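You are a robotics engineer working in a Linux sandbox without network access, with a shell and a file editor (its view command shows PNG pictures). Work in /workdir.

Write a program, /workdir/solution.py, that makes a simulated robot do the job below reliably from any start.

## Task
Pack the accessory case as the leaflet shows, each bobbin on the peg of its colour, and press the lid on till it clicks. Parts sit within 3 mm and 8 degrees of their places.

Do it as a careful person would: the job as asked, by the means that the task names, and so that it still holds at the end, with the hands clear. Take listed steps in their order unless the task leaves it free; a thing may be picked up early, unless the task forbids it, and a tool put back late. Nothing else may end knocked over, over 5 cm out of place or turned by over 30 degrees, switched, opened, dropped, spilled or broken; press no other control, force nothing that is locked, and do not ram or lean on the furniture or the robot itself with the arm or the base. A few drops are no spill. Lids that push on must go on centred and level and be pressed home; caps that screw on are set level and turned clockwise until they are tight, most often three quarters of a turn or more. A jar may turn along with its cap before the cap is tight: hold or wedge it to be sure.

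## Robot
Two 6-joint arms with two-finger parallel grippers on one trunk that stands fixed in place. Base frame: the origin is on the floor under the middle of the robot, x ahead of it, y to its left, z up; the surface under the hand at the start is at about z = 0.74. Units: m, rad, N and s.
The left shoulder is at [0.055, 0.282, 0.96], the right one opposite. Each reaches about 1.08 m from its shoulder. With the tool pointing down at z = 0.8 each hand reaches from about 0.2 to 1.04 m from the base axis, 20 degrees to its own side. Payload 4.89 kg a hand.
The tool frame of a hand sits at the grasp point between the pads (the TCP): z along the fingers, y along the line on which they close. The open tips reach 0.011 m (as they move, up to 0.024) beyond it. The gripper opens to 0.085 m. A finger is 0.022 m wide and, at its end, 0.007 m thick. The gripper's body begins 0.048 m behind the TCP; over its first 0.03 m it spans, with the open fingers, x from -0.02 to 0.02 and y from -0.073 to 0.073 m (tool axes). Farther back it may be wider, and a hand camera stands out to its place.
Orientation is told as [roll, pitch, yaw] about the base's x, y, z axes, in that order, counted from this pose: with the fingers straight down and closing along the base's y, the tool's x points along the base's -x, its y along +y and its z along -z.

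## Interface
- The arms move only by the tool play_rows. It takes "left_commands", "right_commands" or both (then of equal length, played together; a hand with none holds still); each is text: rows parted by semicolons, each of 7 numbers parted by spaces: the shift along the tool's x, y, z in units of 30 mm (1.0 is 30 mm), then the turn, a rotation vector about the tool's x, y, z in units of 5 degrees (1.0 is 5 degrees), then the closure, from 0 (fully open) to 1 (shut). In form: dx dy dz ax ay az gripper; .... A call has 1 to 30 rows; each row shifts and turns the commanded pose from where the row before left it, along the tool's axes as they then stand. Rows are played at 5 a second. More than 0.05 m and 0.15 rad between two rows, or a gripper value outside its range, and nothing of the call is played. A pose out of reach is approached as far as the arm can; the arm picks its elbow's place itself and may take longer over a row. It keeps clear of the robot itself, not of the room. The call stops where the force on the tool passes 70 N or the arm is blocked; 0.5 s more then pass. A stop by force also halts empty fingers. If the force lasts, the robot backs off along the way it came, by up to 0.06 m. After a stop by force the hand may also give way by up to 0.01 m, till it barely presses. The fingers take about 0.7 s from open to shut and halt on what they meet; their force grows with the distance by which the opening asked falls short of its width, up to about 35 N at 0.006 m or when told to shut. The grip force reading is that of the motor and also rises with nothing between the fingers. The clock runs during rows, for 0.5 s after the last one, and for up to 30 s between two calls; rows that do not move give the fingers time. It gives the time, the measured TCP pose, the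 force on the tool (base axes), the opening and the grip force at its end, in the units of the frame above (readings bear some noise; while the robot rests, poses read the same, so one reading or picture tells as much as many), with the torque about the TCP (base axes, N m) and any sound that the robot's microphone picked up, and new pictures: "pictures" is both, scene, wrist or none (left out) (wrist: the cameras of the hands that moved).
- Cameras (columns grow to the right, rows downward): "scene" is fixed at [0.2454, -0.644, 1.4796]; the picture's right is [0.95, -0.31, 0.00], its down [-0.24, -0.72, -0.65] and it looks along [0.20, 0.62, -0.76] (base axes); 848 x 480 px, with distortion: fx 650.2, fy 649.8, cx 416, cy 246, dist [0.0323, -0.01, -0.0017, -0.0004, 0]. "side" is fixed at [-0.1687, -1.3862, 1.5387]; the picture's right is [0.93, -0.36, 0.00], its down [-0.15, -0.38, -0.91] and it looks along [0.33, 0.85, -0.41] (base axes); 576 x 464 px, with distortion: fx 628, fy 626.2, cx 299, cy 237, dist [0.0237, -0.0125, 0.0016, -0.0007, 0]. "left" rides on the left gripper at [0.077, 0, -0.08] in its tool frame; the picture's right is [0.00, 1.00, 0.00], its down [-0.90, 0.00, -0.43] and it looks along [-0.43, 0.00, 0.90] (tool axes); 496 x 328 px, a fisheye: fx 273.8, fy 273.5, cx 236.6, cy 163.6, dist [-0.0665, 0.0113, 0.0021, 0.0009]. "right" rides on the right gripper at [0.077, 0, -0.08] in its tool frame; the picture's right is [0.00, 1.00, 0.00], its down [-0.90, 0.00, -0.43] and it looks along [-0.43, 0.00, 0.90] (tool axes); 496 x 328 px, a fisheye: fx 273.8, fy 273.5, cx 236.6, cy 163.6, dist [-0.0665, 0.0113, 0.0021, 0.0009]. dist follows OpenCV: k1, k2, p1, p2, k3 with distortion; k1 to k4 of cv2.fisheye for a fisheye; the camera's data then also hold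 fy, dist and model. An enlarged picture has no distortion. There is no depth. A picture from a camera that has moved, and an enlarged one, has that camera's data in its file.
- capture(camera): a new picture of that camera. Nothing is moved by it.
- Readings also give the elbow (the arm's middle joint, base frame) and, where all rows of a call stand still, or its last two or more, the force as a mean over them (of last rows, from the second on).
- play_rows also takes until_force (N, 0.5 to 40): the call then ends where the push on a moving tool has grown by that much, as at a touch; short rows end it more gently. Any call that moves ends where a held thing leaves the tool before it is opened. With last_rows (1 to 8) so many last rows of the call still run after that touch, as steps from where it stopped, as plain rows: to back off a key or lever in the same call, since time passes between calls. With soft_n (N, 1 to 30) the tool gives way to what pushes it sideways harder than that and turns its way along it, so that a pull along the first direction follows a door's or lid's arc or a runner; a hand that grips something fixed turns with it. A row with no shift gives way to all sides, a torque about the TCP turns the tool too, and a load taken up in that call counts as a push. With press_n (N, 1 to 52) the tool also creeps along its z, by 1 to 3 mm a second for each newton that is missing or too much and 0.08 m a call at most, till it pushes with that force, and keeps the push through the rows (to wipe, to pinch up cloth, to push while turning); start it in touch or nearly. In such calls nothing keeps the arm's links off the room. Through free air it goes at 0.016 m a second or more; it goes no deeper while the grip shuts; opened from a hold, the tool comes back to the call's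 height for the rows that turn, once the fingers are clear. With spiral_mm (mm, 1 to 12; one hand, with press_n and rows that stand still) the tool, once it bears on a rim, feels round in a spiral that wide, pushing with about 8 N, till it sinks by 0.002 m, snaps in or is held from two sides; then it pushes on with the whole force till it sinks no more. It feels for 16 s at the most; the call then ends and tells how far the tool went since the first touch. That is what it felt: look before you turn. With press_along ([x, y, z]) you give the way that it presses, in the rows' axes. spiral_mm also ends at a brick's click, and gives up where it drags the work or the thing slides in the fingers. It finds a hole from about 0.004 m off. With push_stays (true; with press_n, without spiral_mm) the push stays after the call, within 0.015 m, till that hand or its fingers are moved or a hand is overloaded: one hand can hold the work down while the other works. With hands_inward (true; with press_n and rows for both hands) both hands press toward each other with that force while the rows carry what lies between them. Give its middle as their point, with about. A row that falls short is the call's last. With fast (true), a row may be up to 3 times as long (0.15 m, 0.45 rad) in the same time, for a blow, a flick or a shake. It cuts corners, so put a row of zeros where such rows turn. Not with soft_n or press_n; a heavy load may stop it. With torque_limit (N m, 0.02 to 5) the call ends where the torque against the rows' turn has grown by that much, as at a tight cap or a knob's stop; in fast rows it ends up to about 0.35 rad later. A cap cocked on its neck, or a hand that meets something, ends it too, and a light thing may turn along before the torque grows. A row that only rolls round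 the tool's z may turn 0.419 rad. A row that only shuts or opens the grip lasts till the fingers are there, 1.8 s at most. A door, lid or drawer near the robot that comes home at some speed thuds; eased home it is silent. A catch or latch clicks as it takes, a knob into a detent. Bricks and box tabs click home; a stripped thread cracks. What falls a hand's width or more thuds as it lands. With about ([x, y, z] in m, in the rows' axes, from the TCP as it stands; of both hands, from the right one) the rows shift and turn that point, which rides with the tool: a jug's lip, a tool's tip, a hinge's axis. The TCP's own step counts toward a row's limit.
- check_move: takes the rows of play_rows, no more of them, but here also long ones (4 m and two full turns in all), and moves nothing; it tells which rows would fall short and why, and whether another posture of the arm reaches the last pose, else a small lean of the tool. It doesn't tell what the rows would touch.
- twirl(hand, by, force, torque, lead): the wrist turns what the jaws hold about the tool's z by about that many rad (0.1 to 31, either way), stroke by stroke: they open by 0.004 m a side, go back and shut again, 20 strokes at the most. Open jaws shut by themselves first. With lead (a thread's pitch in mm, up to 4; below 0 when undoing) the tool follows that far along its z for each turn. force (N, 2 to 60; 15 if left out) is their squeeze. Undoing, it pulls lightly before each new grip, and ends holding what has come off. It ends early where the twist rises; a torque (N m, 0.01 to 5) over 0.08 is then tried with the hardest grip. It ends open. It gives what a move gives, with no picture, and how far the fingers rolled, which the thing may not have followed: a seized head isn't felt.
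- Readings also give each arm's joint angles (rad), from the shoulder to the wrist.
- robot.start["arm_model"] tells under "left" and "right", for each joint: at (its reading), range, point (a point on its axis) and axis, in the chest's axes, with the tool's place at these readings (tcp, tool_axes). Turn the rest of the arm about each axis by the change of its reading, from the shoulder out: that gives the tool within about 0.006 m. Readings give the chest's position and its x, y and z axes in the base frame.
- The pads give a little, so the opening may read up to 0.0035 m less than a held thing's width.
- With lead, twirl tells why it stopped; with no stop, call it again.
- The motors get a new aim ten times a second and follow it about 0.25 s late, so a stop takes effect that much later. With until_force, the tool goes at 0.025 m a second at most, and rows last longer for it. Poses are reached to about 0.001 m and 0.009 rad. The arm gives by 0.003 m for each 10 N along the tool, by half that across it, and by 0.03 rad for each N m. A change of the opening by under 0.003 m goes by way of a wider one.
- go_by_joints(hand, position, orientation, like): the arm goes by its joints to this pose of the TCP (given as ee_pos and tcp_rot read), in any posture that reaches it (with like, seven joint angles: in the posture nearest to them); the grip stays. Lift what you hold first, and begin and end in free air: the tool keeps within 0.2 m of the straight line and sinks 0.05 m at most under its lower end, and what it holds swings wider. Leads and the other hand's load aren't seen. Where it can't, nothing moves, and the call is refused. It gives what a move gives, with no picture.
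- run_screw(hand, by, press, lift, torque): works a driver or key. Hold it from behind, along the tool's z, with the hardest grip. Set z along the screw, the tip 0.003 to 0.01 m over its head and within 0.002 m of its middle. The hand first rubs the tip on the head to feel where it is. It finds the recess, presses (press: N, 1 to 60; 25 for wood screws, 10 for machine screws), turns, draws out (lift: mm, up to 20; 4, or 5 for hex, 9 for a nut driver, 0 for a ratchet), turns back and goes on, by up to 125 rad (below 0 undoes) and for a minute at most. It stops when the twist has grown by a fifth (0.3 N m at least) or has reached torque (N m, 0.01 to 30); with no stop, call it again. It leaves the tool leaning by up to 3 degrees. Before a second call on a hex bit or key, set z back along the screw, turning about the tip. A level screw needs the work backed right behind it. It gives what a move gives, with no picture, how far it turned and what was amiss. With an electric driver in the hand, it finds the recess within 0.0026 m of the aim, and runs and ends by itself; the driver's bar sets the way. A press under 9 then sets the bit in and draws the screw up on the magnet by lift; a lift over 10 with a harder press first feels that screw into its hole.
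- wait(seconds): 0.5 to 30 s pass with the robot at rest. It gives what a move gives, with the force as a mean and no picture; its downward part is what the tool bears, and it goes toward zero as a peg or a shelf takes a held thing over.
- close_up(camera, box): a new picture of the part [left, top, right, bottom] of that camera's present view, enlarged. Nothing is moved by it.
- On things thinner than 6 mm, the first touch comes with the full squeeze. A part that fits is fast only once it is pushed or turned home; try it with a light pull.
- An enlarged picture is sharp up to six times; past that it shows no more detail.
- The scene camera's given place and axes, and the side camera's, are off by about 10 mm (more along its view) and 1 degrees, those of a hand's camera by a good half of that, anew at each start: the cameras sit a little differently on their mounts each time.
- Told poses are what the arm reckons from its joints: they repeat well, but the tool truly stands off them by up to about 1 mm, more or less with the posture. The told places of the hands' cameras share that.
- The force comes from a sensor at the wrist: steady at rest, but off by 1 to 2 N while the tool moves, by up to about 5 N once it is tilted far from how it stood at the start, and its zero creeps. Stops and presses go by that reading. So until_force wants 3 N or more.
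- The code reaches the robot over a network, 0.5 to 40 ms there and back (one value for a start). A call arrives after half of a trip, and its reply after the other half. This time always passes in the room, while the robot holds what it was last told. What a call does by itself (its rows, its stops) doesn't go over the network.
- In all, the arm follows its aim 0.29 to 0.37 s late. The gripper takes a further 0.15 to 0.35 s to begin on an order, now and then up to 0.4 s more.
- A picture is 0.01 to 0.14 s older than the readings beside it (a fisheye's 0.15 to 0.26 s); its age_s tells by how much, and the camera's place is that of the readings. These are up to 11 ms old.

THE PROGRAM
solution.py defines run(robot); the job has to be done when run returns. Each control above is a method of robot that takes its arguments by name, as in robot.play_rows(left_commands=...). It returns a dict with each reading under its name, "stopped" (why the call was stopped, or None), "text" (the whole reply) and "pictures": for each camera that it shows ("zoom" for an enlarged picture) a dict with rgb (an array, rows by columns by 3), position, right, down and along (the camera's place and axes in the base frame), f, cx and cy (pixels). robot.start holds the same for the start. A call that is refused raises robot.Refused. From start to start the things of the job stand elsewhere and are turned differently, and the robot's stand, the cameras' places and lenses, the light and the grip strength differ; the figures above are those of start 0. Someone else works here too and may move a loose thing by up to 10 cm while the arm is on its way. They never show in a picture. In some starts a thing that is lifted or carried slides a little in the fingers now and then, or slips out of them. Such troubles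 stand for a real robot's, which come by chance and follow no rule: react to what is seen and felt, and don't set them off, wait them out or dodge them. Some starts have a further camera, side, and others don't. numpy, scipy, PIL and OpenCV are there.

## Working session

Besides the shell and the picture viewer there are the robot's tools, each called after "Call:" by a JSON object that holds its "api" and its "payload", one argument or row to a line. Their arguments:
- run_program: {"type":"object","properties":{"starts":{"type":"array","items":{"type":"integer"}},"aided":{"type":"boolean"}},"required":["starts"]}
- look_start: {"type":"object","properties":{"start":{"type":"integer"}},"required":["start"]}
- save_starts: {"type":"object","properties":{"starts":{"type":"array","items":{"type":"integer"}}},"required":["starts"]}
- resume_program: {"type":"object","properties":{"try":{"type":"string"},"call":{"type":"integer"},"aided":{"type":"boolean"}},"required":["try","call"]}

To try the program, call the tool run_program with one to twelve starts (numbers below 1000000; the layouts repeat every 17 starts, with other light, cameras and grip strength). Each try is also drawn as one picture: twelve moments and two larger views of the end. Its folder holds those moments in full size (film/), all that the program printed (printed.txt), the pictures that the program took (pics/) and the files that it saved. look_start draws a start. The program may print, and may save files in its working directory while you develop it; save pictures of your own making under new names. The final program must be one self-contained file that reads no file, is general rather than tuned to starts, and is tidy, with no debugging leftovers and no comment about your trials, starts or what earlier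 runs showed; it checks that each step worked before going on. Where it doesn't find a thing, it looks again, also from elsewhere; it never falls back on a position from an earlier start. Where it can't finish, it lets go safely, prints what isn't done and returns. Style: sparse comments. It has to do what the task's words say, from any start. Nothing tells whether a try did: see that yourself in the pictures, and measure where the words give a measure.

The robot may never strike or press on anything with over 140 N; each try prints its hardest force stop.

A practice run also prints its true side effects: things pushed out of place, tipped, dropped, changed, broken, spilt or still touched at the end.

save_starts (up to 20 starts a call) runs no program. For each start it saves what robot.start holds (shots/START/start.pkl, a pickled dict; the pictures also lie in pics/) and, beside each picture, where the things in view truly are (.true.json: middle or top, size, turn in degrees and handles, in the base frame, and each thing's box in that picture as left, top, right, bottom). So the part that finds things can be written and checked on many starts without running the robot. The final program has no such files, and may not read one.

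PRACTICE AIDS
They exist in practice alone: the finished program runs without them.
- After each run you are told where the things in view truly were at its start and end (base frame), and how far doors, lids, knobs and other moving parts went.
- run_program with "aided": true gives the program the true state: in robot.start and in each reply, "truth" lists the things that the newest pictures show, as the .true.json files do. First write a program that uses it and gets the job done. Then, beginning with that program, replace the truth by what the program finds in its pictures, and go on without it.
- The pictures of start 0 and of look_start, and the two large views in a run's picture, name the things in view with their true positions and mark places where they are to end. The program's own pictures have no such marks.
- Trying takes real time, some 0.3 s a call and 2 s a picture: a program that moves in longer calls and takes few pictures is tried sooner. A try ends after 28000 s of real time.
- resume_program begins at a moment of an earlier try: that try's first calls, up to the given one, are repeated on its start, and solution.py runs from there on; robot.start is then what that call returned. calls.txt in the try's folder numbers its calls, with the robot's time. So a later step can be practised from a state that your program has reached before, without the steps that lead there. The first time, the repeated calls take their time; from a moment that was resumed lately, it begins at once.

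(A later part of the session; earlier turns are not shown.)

View /workdir/view/a.png

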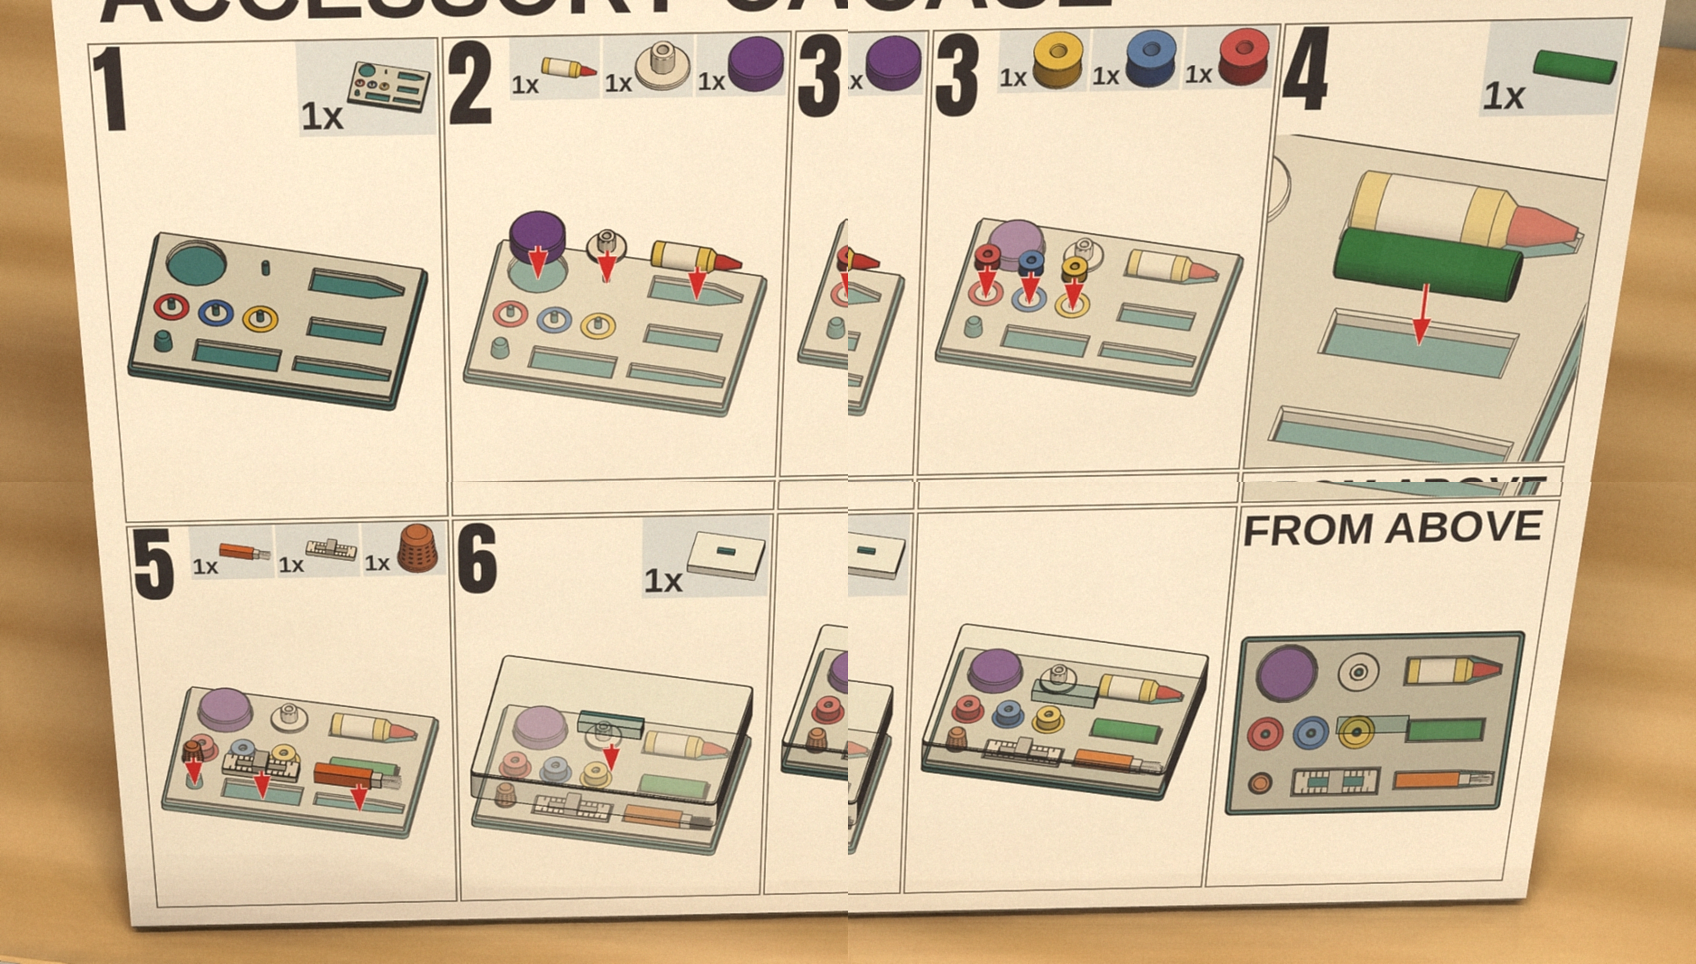

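View /workdir/view/b.png

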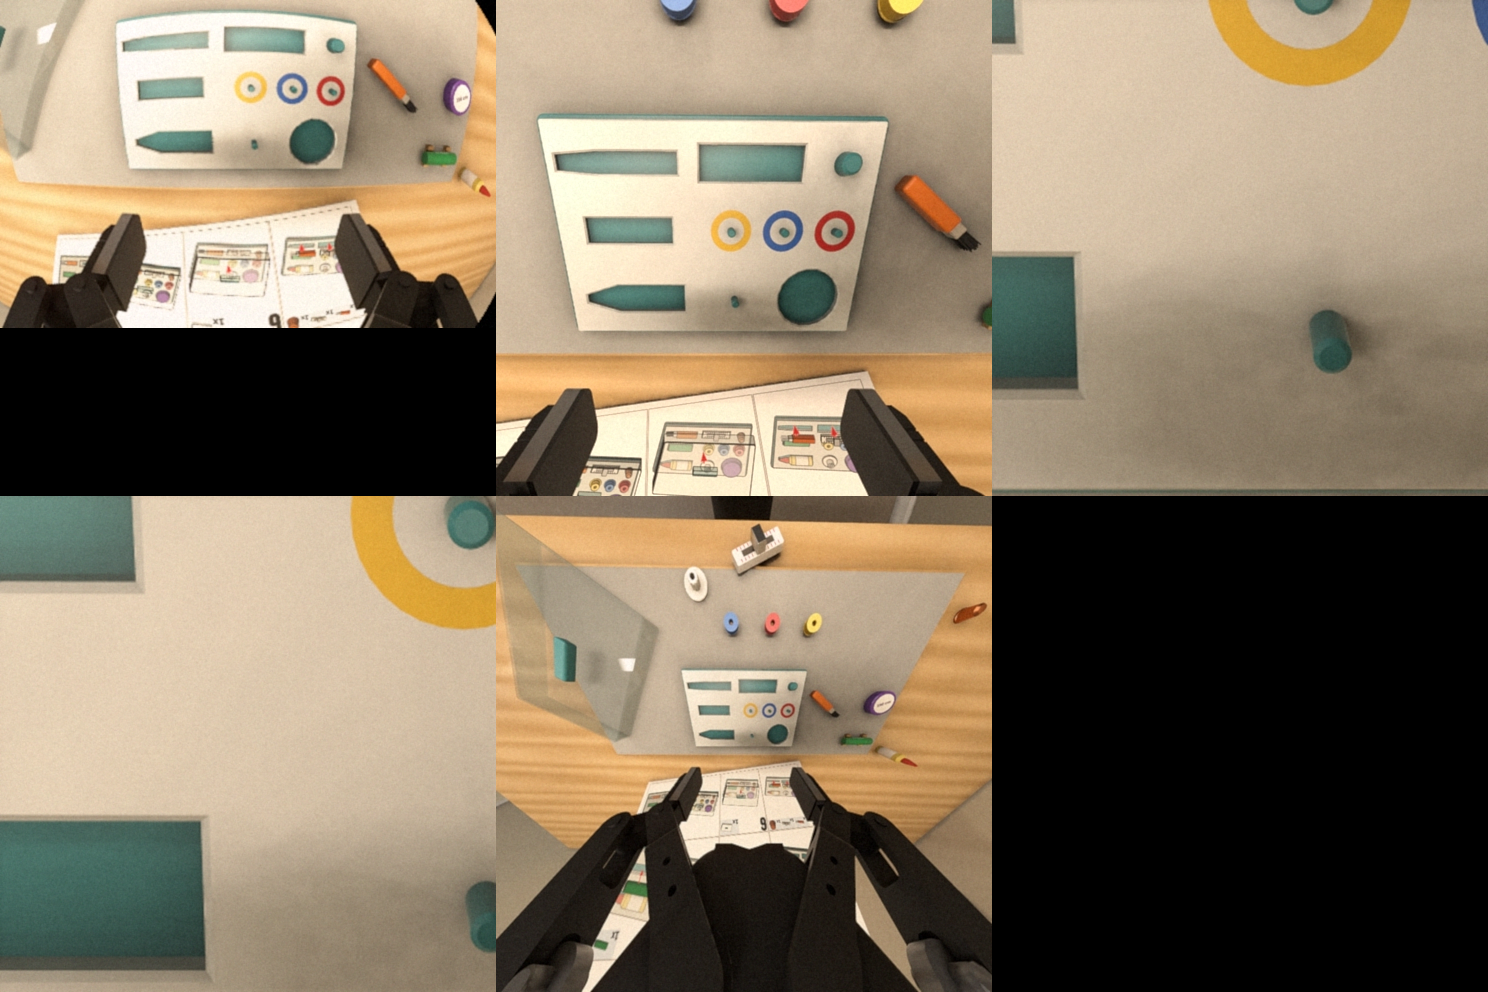

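```bash
cd /workdir; head -c 2600 runs/002_start8/printed.txt; echo; cat runs/002_start8/pics/011_zoom.json
```

```text
[{'name': 'plastic bobbin', 'centre': [0.39, 0.045, 0.767], 'size': [0.02, 0.02, 0.012], 'yaw': -90.0, 'tilt': 0, 'foot_top_z': [0.761, 0.773]}, {'name': 'plastic bobbin', 'centre': [0.39, -0.015, 0.767], 'size': [0.02, 0.02, 0.012], 'yaw': -90.0, 'tilt': 0, 'foot_top_z': [0.761, 0.773]}, {'name': 'plastic bobbin', 'centre': [0.39, 0.105, 0.767], 'size': [0.02, 0.02, 0.012], 'yaw': -90.0, 'tilt': 0, 'foot_top_z': [0.761, 0.773]}, {'name': 'spool stopper', 'centre': [0.346, -0.063, 0.761], 'size': [0.032, 0.032, 0.017], 'yaw': 177.0, 'tilt': 0, 'foot_top_z': [0.753, 0.77]}, {'name': 'copper thimble', 'centre': [0.367, 0.357, 0.75], 'size': [0.019, 0.019, 0.02], 'yaw': 66.0, 'tilt': 0, 'foot_top_z': [0.74, 0.76]}, {'name': 'tape measure', 'centre': [0.5, 0.268, 0.761], 'size': [0.043, 0.043, 0.017], 'yaw': 110.0, 'tilt': 0, 'foot_top_z': [0.753, 0.77]}, {'name': 'oil dropper', 'centre': [0.613, 0.348, 0.776], 'size': [0.02, 0.02, 0.072], 'yaw': -165.0, 'tilt': 0, 'foot_top_z': [0.74, 0.812]}, {'name': 'needle tube', 'centre': [0.58, 0.255, 0.765], 'size': [0.016, 0.016, 0.058], 'yaw': 149.0, 'tilt': 90, 'foot_top_z': [0.757, 0.773]}, {'name': 'buttonhole slide', 'centre': [0.312, 0.021, 0.757], 'size': [0.066, 0.02, 0.017], 'yaw': 115.0, 'tilt': 23, 'foot_top_z': [0.74, 0.774]}, {'name': 'cleaning brush', 'centre': [0.504, 0.164, 0.76], 'size': [0.076, 0.012, 0.015], 'yaw': 55.0, 'tilt': 0, 'foot_top_z': [0.753, 0.768]}, {'name': 'case lid', 'centre': [0.442, -0.252, 0.777], 'size': [0.22, 0.15, 0.048], 'yaw': 147.0, 'tilt': 0, 'foot_top_z': [0.753, 0.801]}, {'name': 'accessory leaflet', 'centre': [0.775, -0.041, 0.873], 'size': [0.42, 0.193, 0.265], 'yaw':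 -80.0, 'tilt': 0, 'foot_top_z': [0.74, 1.005]}, {'name': 'accessory case', 'centre': [0.52, 0.005, 0.767], 'size': [0.22, 0.15, 0.028], 'yaw': -90.0, 'tilt': 0, 'foot_top_z': [0.753, 0.781]}, {'name': 'accessory board', 'centre': [0.475, 0.005, 0.753], 'size': [0.62, 0.3, 0.027], 'yaw': -90.0, 'tilt': 0, 'foot_top_z': [0.74, 0.767]}]
t: 2.4
left_ee_pos: [0.5977, 0.3425, 1.0409]
left_tcp_rot: [-0.001, 0.0, 0.003]
left_ft_force: [0.3, -0.5, 0.8]
left_wrist_torque: [0.07, 0.04, 0.0]
left_width: 0.0851
left_grip_force: 0.0
left_joint angles: [-0.106, 0.112, 0.0, 1.716, 1.826, 1.569, -0.105]
left_elbow: [0.108, 0.418, 1.3819]
right_ee_pos: [0.4498, -0.4498, 1.1]
right_tcp_rot: [0.003, -0.002, -0.002]
right_ft_force: [-0.7, 0.5, 0.3]
right_wrist_torque: [-0.07, -0.11, -0.02]
right_width: 0.0851
right_grip_force: 0.0
right_joint angles: [-0.429, -0.298, 0.0, 1.93, 1.634, 1.566, -0.428]
right_elbow: [-0.051, -0
{"position": [0.4729, 0.0055, 1.0002], "right": [-0.0047, 1.0, 0.0017], "down": [0.9035, 0.0034, 0.4286], "along": [0.4286, 0.0036, -0.9035], "f": 1644.4, "cx": 226.4, "cy": 455.8, "age_s": 0.201}
```

View /workdir/runs/002_start8/film.png

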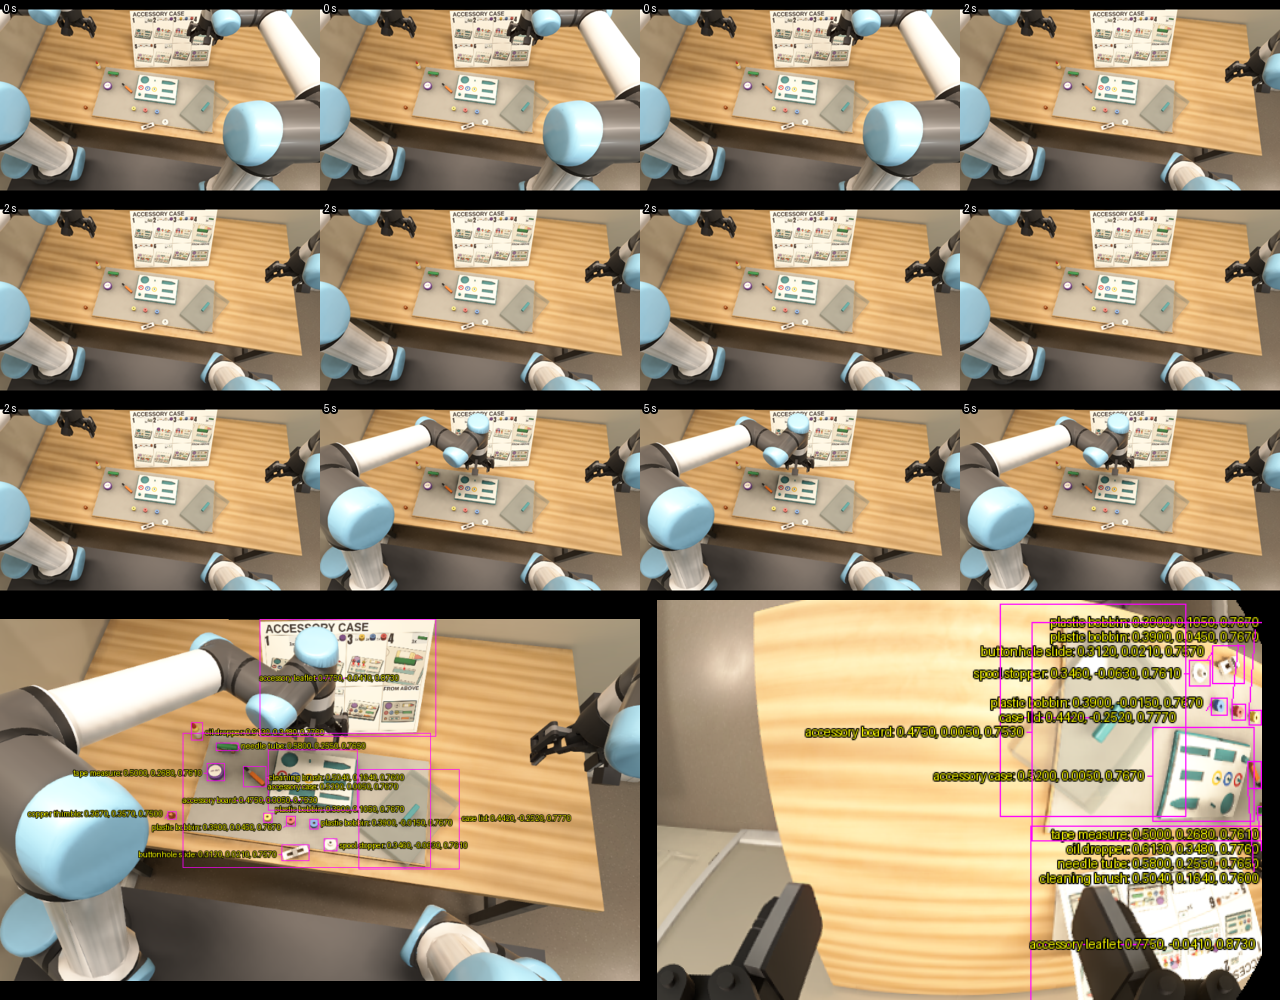

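```bash
mkdir -p /workdir/dev; cd /workdir; cat > dev/lib0.py <<'EOF'
import numpy as np, pickle, cv2
from scipy.spatial.transform import Rotation as Rot
R0=np.diag([-1.,1,-1])
def rot(rpy): return Rot.from_euler('xyz',rpy).as_matrix()@R0
def Rz(a): return Rot.from_rotvec([0,0,a]).as_matrix()
def Ry(a): return Rot.from_rotvec([0,a,0]).as_matrix()
CAMP=np.array([0.077,0,-0.08])
class Bot:
    def __init__(s,robot):
        s.r=robot; s.st=robot.start; s.log=[]; s.g={'left':0,'right':0}
        s.lens={h:robot.start['pictures'][h] for h in('left','right')}
    def pose(s,h): return np.array(s.st[h+'_ee_pos']),rot(s.st[h+'_tcp_rot'])
    def rows(s,h,rows,**kw):
        s.st=s.r.play_rows(**{h+'_commands':';'.join(' '.join('%.5f'%v for v in r) for r in rows)},**kw)
        if s.st['stopped']: print('STOP',s.st['stopped'])
        return s.st
    def move(s,h,p,R,settle=3,**kw):
        p0,Ra=s.pose(h);p=np.array(p)
        rv=Rot.from_matrix(Ra.T@R).as_rotvec()
        n=int(max(1,np.ceil(np.linalg.norm(p-p0)/0.04),np.ceil(np.linalg.norm(rv)/0.13)))
        rows=[];Rc=Ra
        for i in range(n):
            rows.append([*(Rc.T@(p-p0)/n/0.03),*np.degrees(rv/n)/5,s.g[h]])
            Rc=Rc@Rot.from_rotvec(rv/n).as_matrix()
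        rows+=[[0]*6+[s.g[h]]]*settle
        s.rows(h,rows,**kw)
        p1,R1=s.pose(h)
        print('move',h,p.round(4),'err',((p1-p)*1e3).round(1),(Rot.from_matrix(R1@R.T).as_rotvec()*1e3).round(1))
    def zoom(s,h,P,rad,tag):
        p,R=s.pose(h);L=s.lens[h]
        C=p+R@CAMP
        A=R@np.array([[0,1,0],[-0.9026,0,-0.4305],[-0.4305,0,0.9026]]).T
        v=A.T@(np.array(P)-C); d=np.linalg.norm(v); th=np.arccos(v[2]/d)
        k=L['dist']; td=th*(1+k[0]*th**2+k[1]*th**4+k[2]*th**6+k[3]*th**8)
        u=np.array([L['cx'],L['cy']])+L['f']*td*v[:2]/max(1e-9,np.hypot(*v[:2]))
        w=L['f']*rad/d
        box=[max(0,u[0]-w),max(0,u[1]-w),min(496,u[0]+w),min(328,u[1]+w)]
        return s.box(h,box,tag)
    def box(s,h,box,tag):
        try: z=s.r.close_up(camera=h,box=[int(round(b)) for b in box])['pictures']['zoom']
        except Exception as e: print('zoomfail',tag,box,e); return
        s.log.append(dict(tag=tag,hand=h,pic=z,box=box,pos=s.st[h+'_ee_pos'],rpy=s.st[h+'_tcp_rot'],q=s.st[h+'_joint angles'],width=s.st[h+'_width']))
        return z
    def view(s,h,P,yaw,off,dist,tilt=0):
        # camera sees P at angle off from the tool axis
        R=Rz(yaw)@R0@Ry(tilt)
        d=R@np.array([-np.sin(off),0,np.cos(off)])
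        s.move(h,np.array(P)-d*dist-R@CAMP,R)
    def save(s): pickle.dump(s.log,open('log.pkl','wb'))
EOF
cat > dev/m1.py <<'EOF'
def run(robot):
    b=Bot(robot); T=robot.start['truth']; D=np.radians
    get=lambda n:[np.array(t['centre']) for t in T if n in t['name']][0]
    b.move('right',[0.45,-0.5,1.05],R0)
    b.move('left',[0.5,0.25,0.95],R0)
    for i in range(4):
        b.rows('left',[[0]*7]*2); print(b.st['left_ee_pos'],b.st['left_tcp_rot'])
    for i in range(4):
        b.rows('left',[[0.01,0,0,0,0,0,0]]+[[0]*7]*3); print(b.st['left_ee_pos'],b.st['left_tcp_rot'])
    c=get('accessory case')
    for yaw,off,dist,tilt in [(0,20,.26,0),(0,20,.26,15),(-45,20,.26,0),(-90,20,.26,0),(-90,20,.26,-20),(45,20,.26,0),(90,20,.26,0),(-135,20,.26,0),(0,20,.26,-30),(-90,20,.26,25)]:
        b.view('left',c,D(yaw),D(off),dist,D(tilt))
        b.zoom('left',c,.14,'case')
    for dy in(-.07,0,.07):
        for dx in (-.04,.04):
            P=c+[dx,dy,0]
            b.view('left',P,0,D(12),.19,0); b.zoom('left',P,.055,'casepart')
    for dy in(-.07,0,.07):
        P=c+[-.04,dy,0]
        b.view('left',P,0,D(25),.21,D(-30)); b.zoom('left',P,.055,'caseside')
    for n,rad in [('bobbin',.02),('stopper',.025),('slide',.042),('brush',.045),('tape',.032),('tube',.042),('dropper',.045),('thimble',.02)]:
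        P=get(n)
        for yaw,off,dist,tilt in [(0,5,.2,0),(0,28,.23,-30),(-70,28,.23,-30)]:
            b.view('left',P,D(yaw),D(off),dist,D(tilt)); b.zoom('left',P,rad,n)
    b.move('left',[0.5,0.4,1.0],R0)
    for g in (0,.2,.4,.6,.8,1):
        b.g['left']=g
        b.rows('left',[[0]*6+[g]]*6); print(g,b.st['left_width'],b.st['left_grip_force'])
        b.box('left',[80,130,400,328],'fingers')
    P=get('lid')
    for yaw,off,dist,tilt in [(0,10,.28,0),(60,20,.3,0),(0,28,.3,-30),(70,28,.3,-30)]:
        b.view('right',P,D(yaw),D(off),dist,D(tilt)); b.zoom('right',P,.15,'lid');b.zoom('right',P+[0,0,.02],.04,'handle')
    b.save()
EOF
cat dev/lib0.py dev/m1.py > solution.py
```

```text
(no output)
```

Call:
{"api": "run_program", "payload": {
  "starts": [13],
  "aided": true
}}

```text
start 13: the program ran to its end; ended at 164 s after 121 calls; force stops 0; side effects: none; picture: runs/003_start13/film.png
truly, at the start (base frame, m): plastic bobbin middle [0.44, 0.045, 0.767], turned -90.0 degrees; plastic bobbin middle [0.44, -0.015, 0.767], turned -90.0 degrees; plastic bobbin middle [0.44, 0.105, 0.767], turned -90.0 degrees; spool stopper middle [0.521, 0.161, 0.761], turned 159.0 degrees; copper thimble middle [0.47, 0.18, 0.763], turned -105.0 degrees; tape measure middle [0.394, 0.234, 0.761], turned 21.0 degrees; oil dropper middle [0.386, 0.115, 0.789], turned 40.0 degrees; needle tube middle [0.63, 0.255, 0.765], turned 124.0 degrees; buttonhole slide middle [0.477, 0.266, 0.761], turned -179.0 degrees; cleaning brush middle [0.696, 0.313, 0.755], turned 29.0 degrees; case lid middle [0.458, -0.27, 0.776], turned 22.0 degrees; accessory case middle [0.57, 0.005, 0.767], turned -90.0 degrees; accessory board middle [0.525, 0.005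, 0.753], turned -90.0 degrees; accessory leaflet middle [0.844, -0.045, 0.873], turned -77.0 degrees
truly, at the end (base frame, m): plastic bobbin middle [0.44, 0.045, 0.767], turned -90.0 degrees; plastic bobbin middle [0.44, -0.015, 0.767], turned -90.0 degrees; plastic bobbin middle [0.44, 0.105, 0.767], turned -90.0 degrees; spool stopper middle [0.521, 0.161, 0.761], turned 159.0 degrees; copper thimble middle [0.47, 0.18, 0.763], turned -105.0 degrees; tape measure middle [0.394, 0.234, 0.761], turned 21.0 degrees; oil dropper middle [0.386, 0.115, 0.789], turned 40.0 degrees; needle tube middle [0.63, 0.255, 0.765], turned 124.0 degrees; buttonhole slide middle [0.477, 0.266, 0.761], turned -179.0 degrees; cleaning brush middle [0.696, 0.313, 0.755], turned 29.0 degrees; case lid middle [0.458, -0.27, 0.776], turned 22.0 degrees; accessory board middle [0.525, 0.005, 0.753], turned -90.0 degrees; accessory case middle [0.57, 0.005, 0.767], turned -90.0 degrees; accessory leaflet middle [0.844, -0.045, 0.873], turned -77.0 degrees
728] err [ 0.2  0.4 -0.2] [ 0.  2. -2.]
move left [0.5675 0.075  0.8728] err [-0.2 -0.3 -0.8] [-5. -4.  5.]
move left [0.6475 0.075  0.8728] err [-0.1 -0.   0.1] [1. 0. 3.]
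move left [ 0.4647 -0.065   0.8567] err [-0.5  0.6  0.7] [-3.5 -2.4 -0. ]
move left [0.4647 0.005  0.8567] err [-0.2 -0.4 -0.7] [ 2.6  3.6 -3.5]
move left [0.4647 0.075  0.8567] err [-0.3 -0.1  0.5] [ 2.6  3.6 -3.5]
move left [0.4996 0.045  0.8862] err [ 0.7  0.5 -0. ] [-1. -4. -0.]
move left [0.3516 0.045  0.8581] err [-0.2 -0.4  0.7] [-3.5 -0.4  3. ]
move left [0.4098 0.128  0.8581] err [-0.4 -0.1 -0.1] [ 3.  -3.5  1.2]
move left [0.5806 0.161  0.8802] err [ 0.6 -0.3 -0.4] [ 3. -0. -4.]
move left [0.4326 0.161  0.8521] err [-0.  -0.5  0.4] [-4.3  5.6  0.5]
move left [0.4908 0.244  0.8521] err [0.2 0.1 0.4] [ 2.  -3.9 -2.8]
move left [0.5366 0.266  0.8802] err [-0.6  0.6 -0.3] [3. 2. 2.]
move left [0.3886 0.266  0.8521] err [ 4.9 -0.6  1.8] [ 1.7 17.6  1. ]
move left [0.4468 0.349  0.8521] err [-53.2 -83.1   1.3] [  13.5   16.  1215.7]
move left [0.7556 0.313  0.8742] err [-0.2  1.   0.5] [-3. -4.  2.]
move left [0.6076 0.313  0.8461] err [ 0.2 -0.3  0.6] [0.  1.6 0. ]
move left [0.6658 0.396  0.8461] err [-0.1  0.2 -0.3] [-1.3 -0.5 -0.3]
move left [0.4536 0.234  0.8802] err [0.2 0.1 0.4] [-2.  0.  0.]
move left [0.3056 0.234  0.8521] err [28.4 -0.4  4.7] [  3.7 101.6  -0.2]
move left [0.3638 0.317  0.8521] err [-29.5 -83.4   5. ] [  65.3   86.4 1220.4]
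move left [0.6896 0.255  0.8842] err [-0.4  0.4 -0. ] [ 0. -4.  0.]
move left [0.5416 0.255  0.8561] err [0.2 0.  0.6] [-2.6  3.6 -3.5]
move left [0.5998 0.338  0.8561] err [-0.7  0.1  0.3] [ 0.2 -1.8  2.7]
move left [0.4456 0.115  0.9082] err [ 0.2 -0.4  0.7] [ 0.  4. -2.]
move left [0.2976 0.115  0.8801] err [-0.3  0.3  0.5] [-4.3 -0.4  2.5]
move left [0.3558 0.198  0.8801] err [0.2 0.1 0. ] [-1.   1.5  0.7]
move left [0.5296 0.18   0.8822] err [ 0.2 -0.4 -0.4] [ 2.  2. -2.]
move left [0.3816 0.18   0.8541] err [ 0.3 -0.1 -0.7] [ 1.7 -5.4 -2. ]
move left [0.4398 0.263  0.8541] err [-0.3 -0.1  0.2] [-4.4  2.1  3.7]
move left [0.5 0.4 1. ] err [-0.1 -0.6  0.5] [ 2. -0. -2.]
0 0.0851 0.0
0.2 0.0685 0.1
0.4 0.0512 0.1
0.6 0.0346 0.1
0.8 0.0173 0.0
1 0.0 25.9
move right [0.5054 0.266  0.9567] err [ 0.5 -0.5 -1.1] [-2. -0.  1.]
move right [0.4642 0.2438 0.9629] err [ 0.3 -0.   0.1] [ 6.1 -3.5 -3.2]
move right [0.3293 0.266  0.8892] err [ 0.4 -0.8 -0.1] [-1.7 -0.4  8. ]
move right [0.4265 0.1272 0.8892] err [-1.2 -0.5  0.5] [-0.2 -1.8 -9.7]
```

```bash
cd /workdir; R=runs/003_start13; ls $R; head -30 $R/printed.txt; grep -n -B1 -A1 STOP $R/printed.txt; cat > lm.py <<'EOF'
import sys,pickle
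from PIL import Image,ImageDraw
def lm(log,out,cols,tags,scale=1):
    L=[(i,e) for i,e in enumerate(pickle.load(open(log,'rb'))) if e['tag'] in tags]
    w=int(496*scale);rows=(len(L)+cols-1)//cols
    M=Image.new('RGB',(w*cols,w*rows))
    for j,(i,e) in enumerate(L):
        im=Image.fromarray(e['pic']['rgb']).resize((w,w),Image.LANCZOS); ImageDraw.Draw(im).text((3,3),f"{i} {e['tag']}",fill=(255,0,255))
        M.paste(im,((j%cols)*w,(j//cols)*w))
    M.save(out)
if __name__=='__main__': lm(sys.argv[1],sys.argv[2],int(sys.argv[3]),sys.argv[5:],float(sys.argv[4]))
EOF
python3 lm.py $R/log.pkl view/a.png 3 1 casepart caseside; python3 lm.py $R/log.pkl view/b.png 3 1 bobbin stopper slide brush; python3 lm.py $R/log.pkl view/c.png 3 1 tape tube dropper thimble
```

```text
calls.txt
film
film.png
log.pkl
pics
printed.txt
solution.py
move right [ 0.45 -0.5   1.05] err [ 0.  -0.5  0.2] [-0.  2.  1.]
move left [0.5  0.25 0.95] err [-0.2 -0.3  0.1] [0. 0. 0.]
[0.4999, 0.2497, 0.9501] [0.0, 0.0, 0.0]
[0.4999, 0.2497, 0.9501] [0.0, 0.0, 0.0]
[0.4999, 0.2497, 0.9501] [0.0, 0.0, 0.0]
[0.4999, 0.2497, 0.9501] [0.0, 0.0, 0.0]
[0.4999, 0.2497, 0.9501] [0.0, 0.0, 0.0]
[0.4993, 0.2497, 0.9501] [0.0, 0.0, 0.0]
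[0.4993, 0.2497, 0.9502] [0.0, 0.0, 0.0]
[0.4993, 0.2497, 0.9501] [0.0, 0.0, 0.0]
move left [0.5581 0.005  0.9313] err [-0.6 -0.2 -0.3] [0. 0. 0.]
move left [0.601  0.005  0.9288] err [-0.   0.2 -0.2] [ 1.9 -1.8 -0.5]
move left [0.5616 0.0134 0.9313] err [ 0.   0.2 -0. ] [-2.1  3.5 -3.6]
move left [0.57   0.0169 0.9313] err [ 0.3 -0.  -0. ] [-2.  -2.   2.8]
move left [0.57   0.0724 0.9173] err [-0.5 -0.1  0.4] [5.1 3.8 1.4]
move left [ 0.5616 -0.0034  0.9313] err [-0.1 -0.5 -0.1] [-5.  -2.1 -2.4]
move left [ 0.57   -0.0069  0.9313] err [-0.4  0.5 -0.1] [-1.  -3.   0.2]
move left [0.5784 0.0134 0.9313] err [ -4.2 -10.6  -0.3] [ 2.100e+00  2.000e-01 -1.346e+03]
move left [0.4775 0.005  0.9033] err [-0.1 -0.5  0.6] [-1.7  0.6  1. ]
move left [ 0.57   -0.0536  0.921 ] err [ 0.1  0.6 -1. ] [-0.3  1.8  2.6]
move left [ 0.5675 -0.065   0.8728] err [-0.3 -0.8  0.6] [ 3.  2. -2.]
move left [ 0.6475 -0.065   0.8728] err [ 0.6  0.4 -0. ] [ 2. -2. -2.]
move left [0.5675 0.005  0.8728] err [-0.7 -0.3  0.1] [0. 2. 0.]
move left [0.6475 0.005  0.8728] err [ 0.2  0.4 -0.2] [ 0.  2. -2.]
move left [0.5675 0.075  0.8728] err [-0.2 -0.3 -0.8] [-5. -4.  5.]
move left [0.6475 0.075  0.8728] err [-0.1 -0.   0.1] [1. 0. 3.]
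move left [ 0.4647 -0.065   0.8567] err [-0.5  0.6  0.7] [-3.5 -2.4 -0. ]
move left [0.4647 0.005  0.8567] err [-0.2 -0.4 -0.7] [ 2.6  3.6 -3.5]
move left [0.4647 0.075  0.8567] err [-0.3 -0.1  0.5] [ 2.6  3.6 -3.5]
move left [0.4996 0.045  0.8862] err [ 0.7  0.5 -0. ] [-1. -4. -0.]
```

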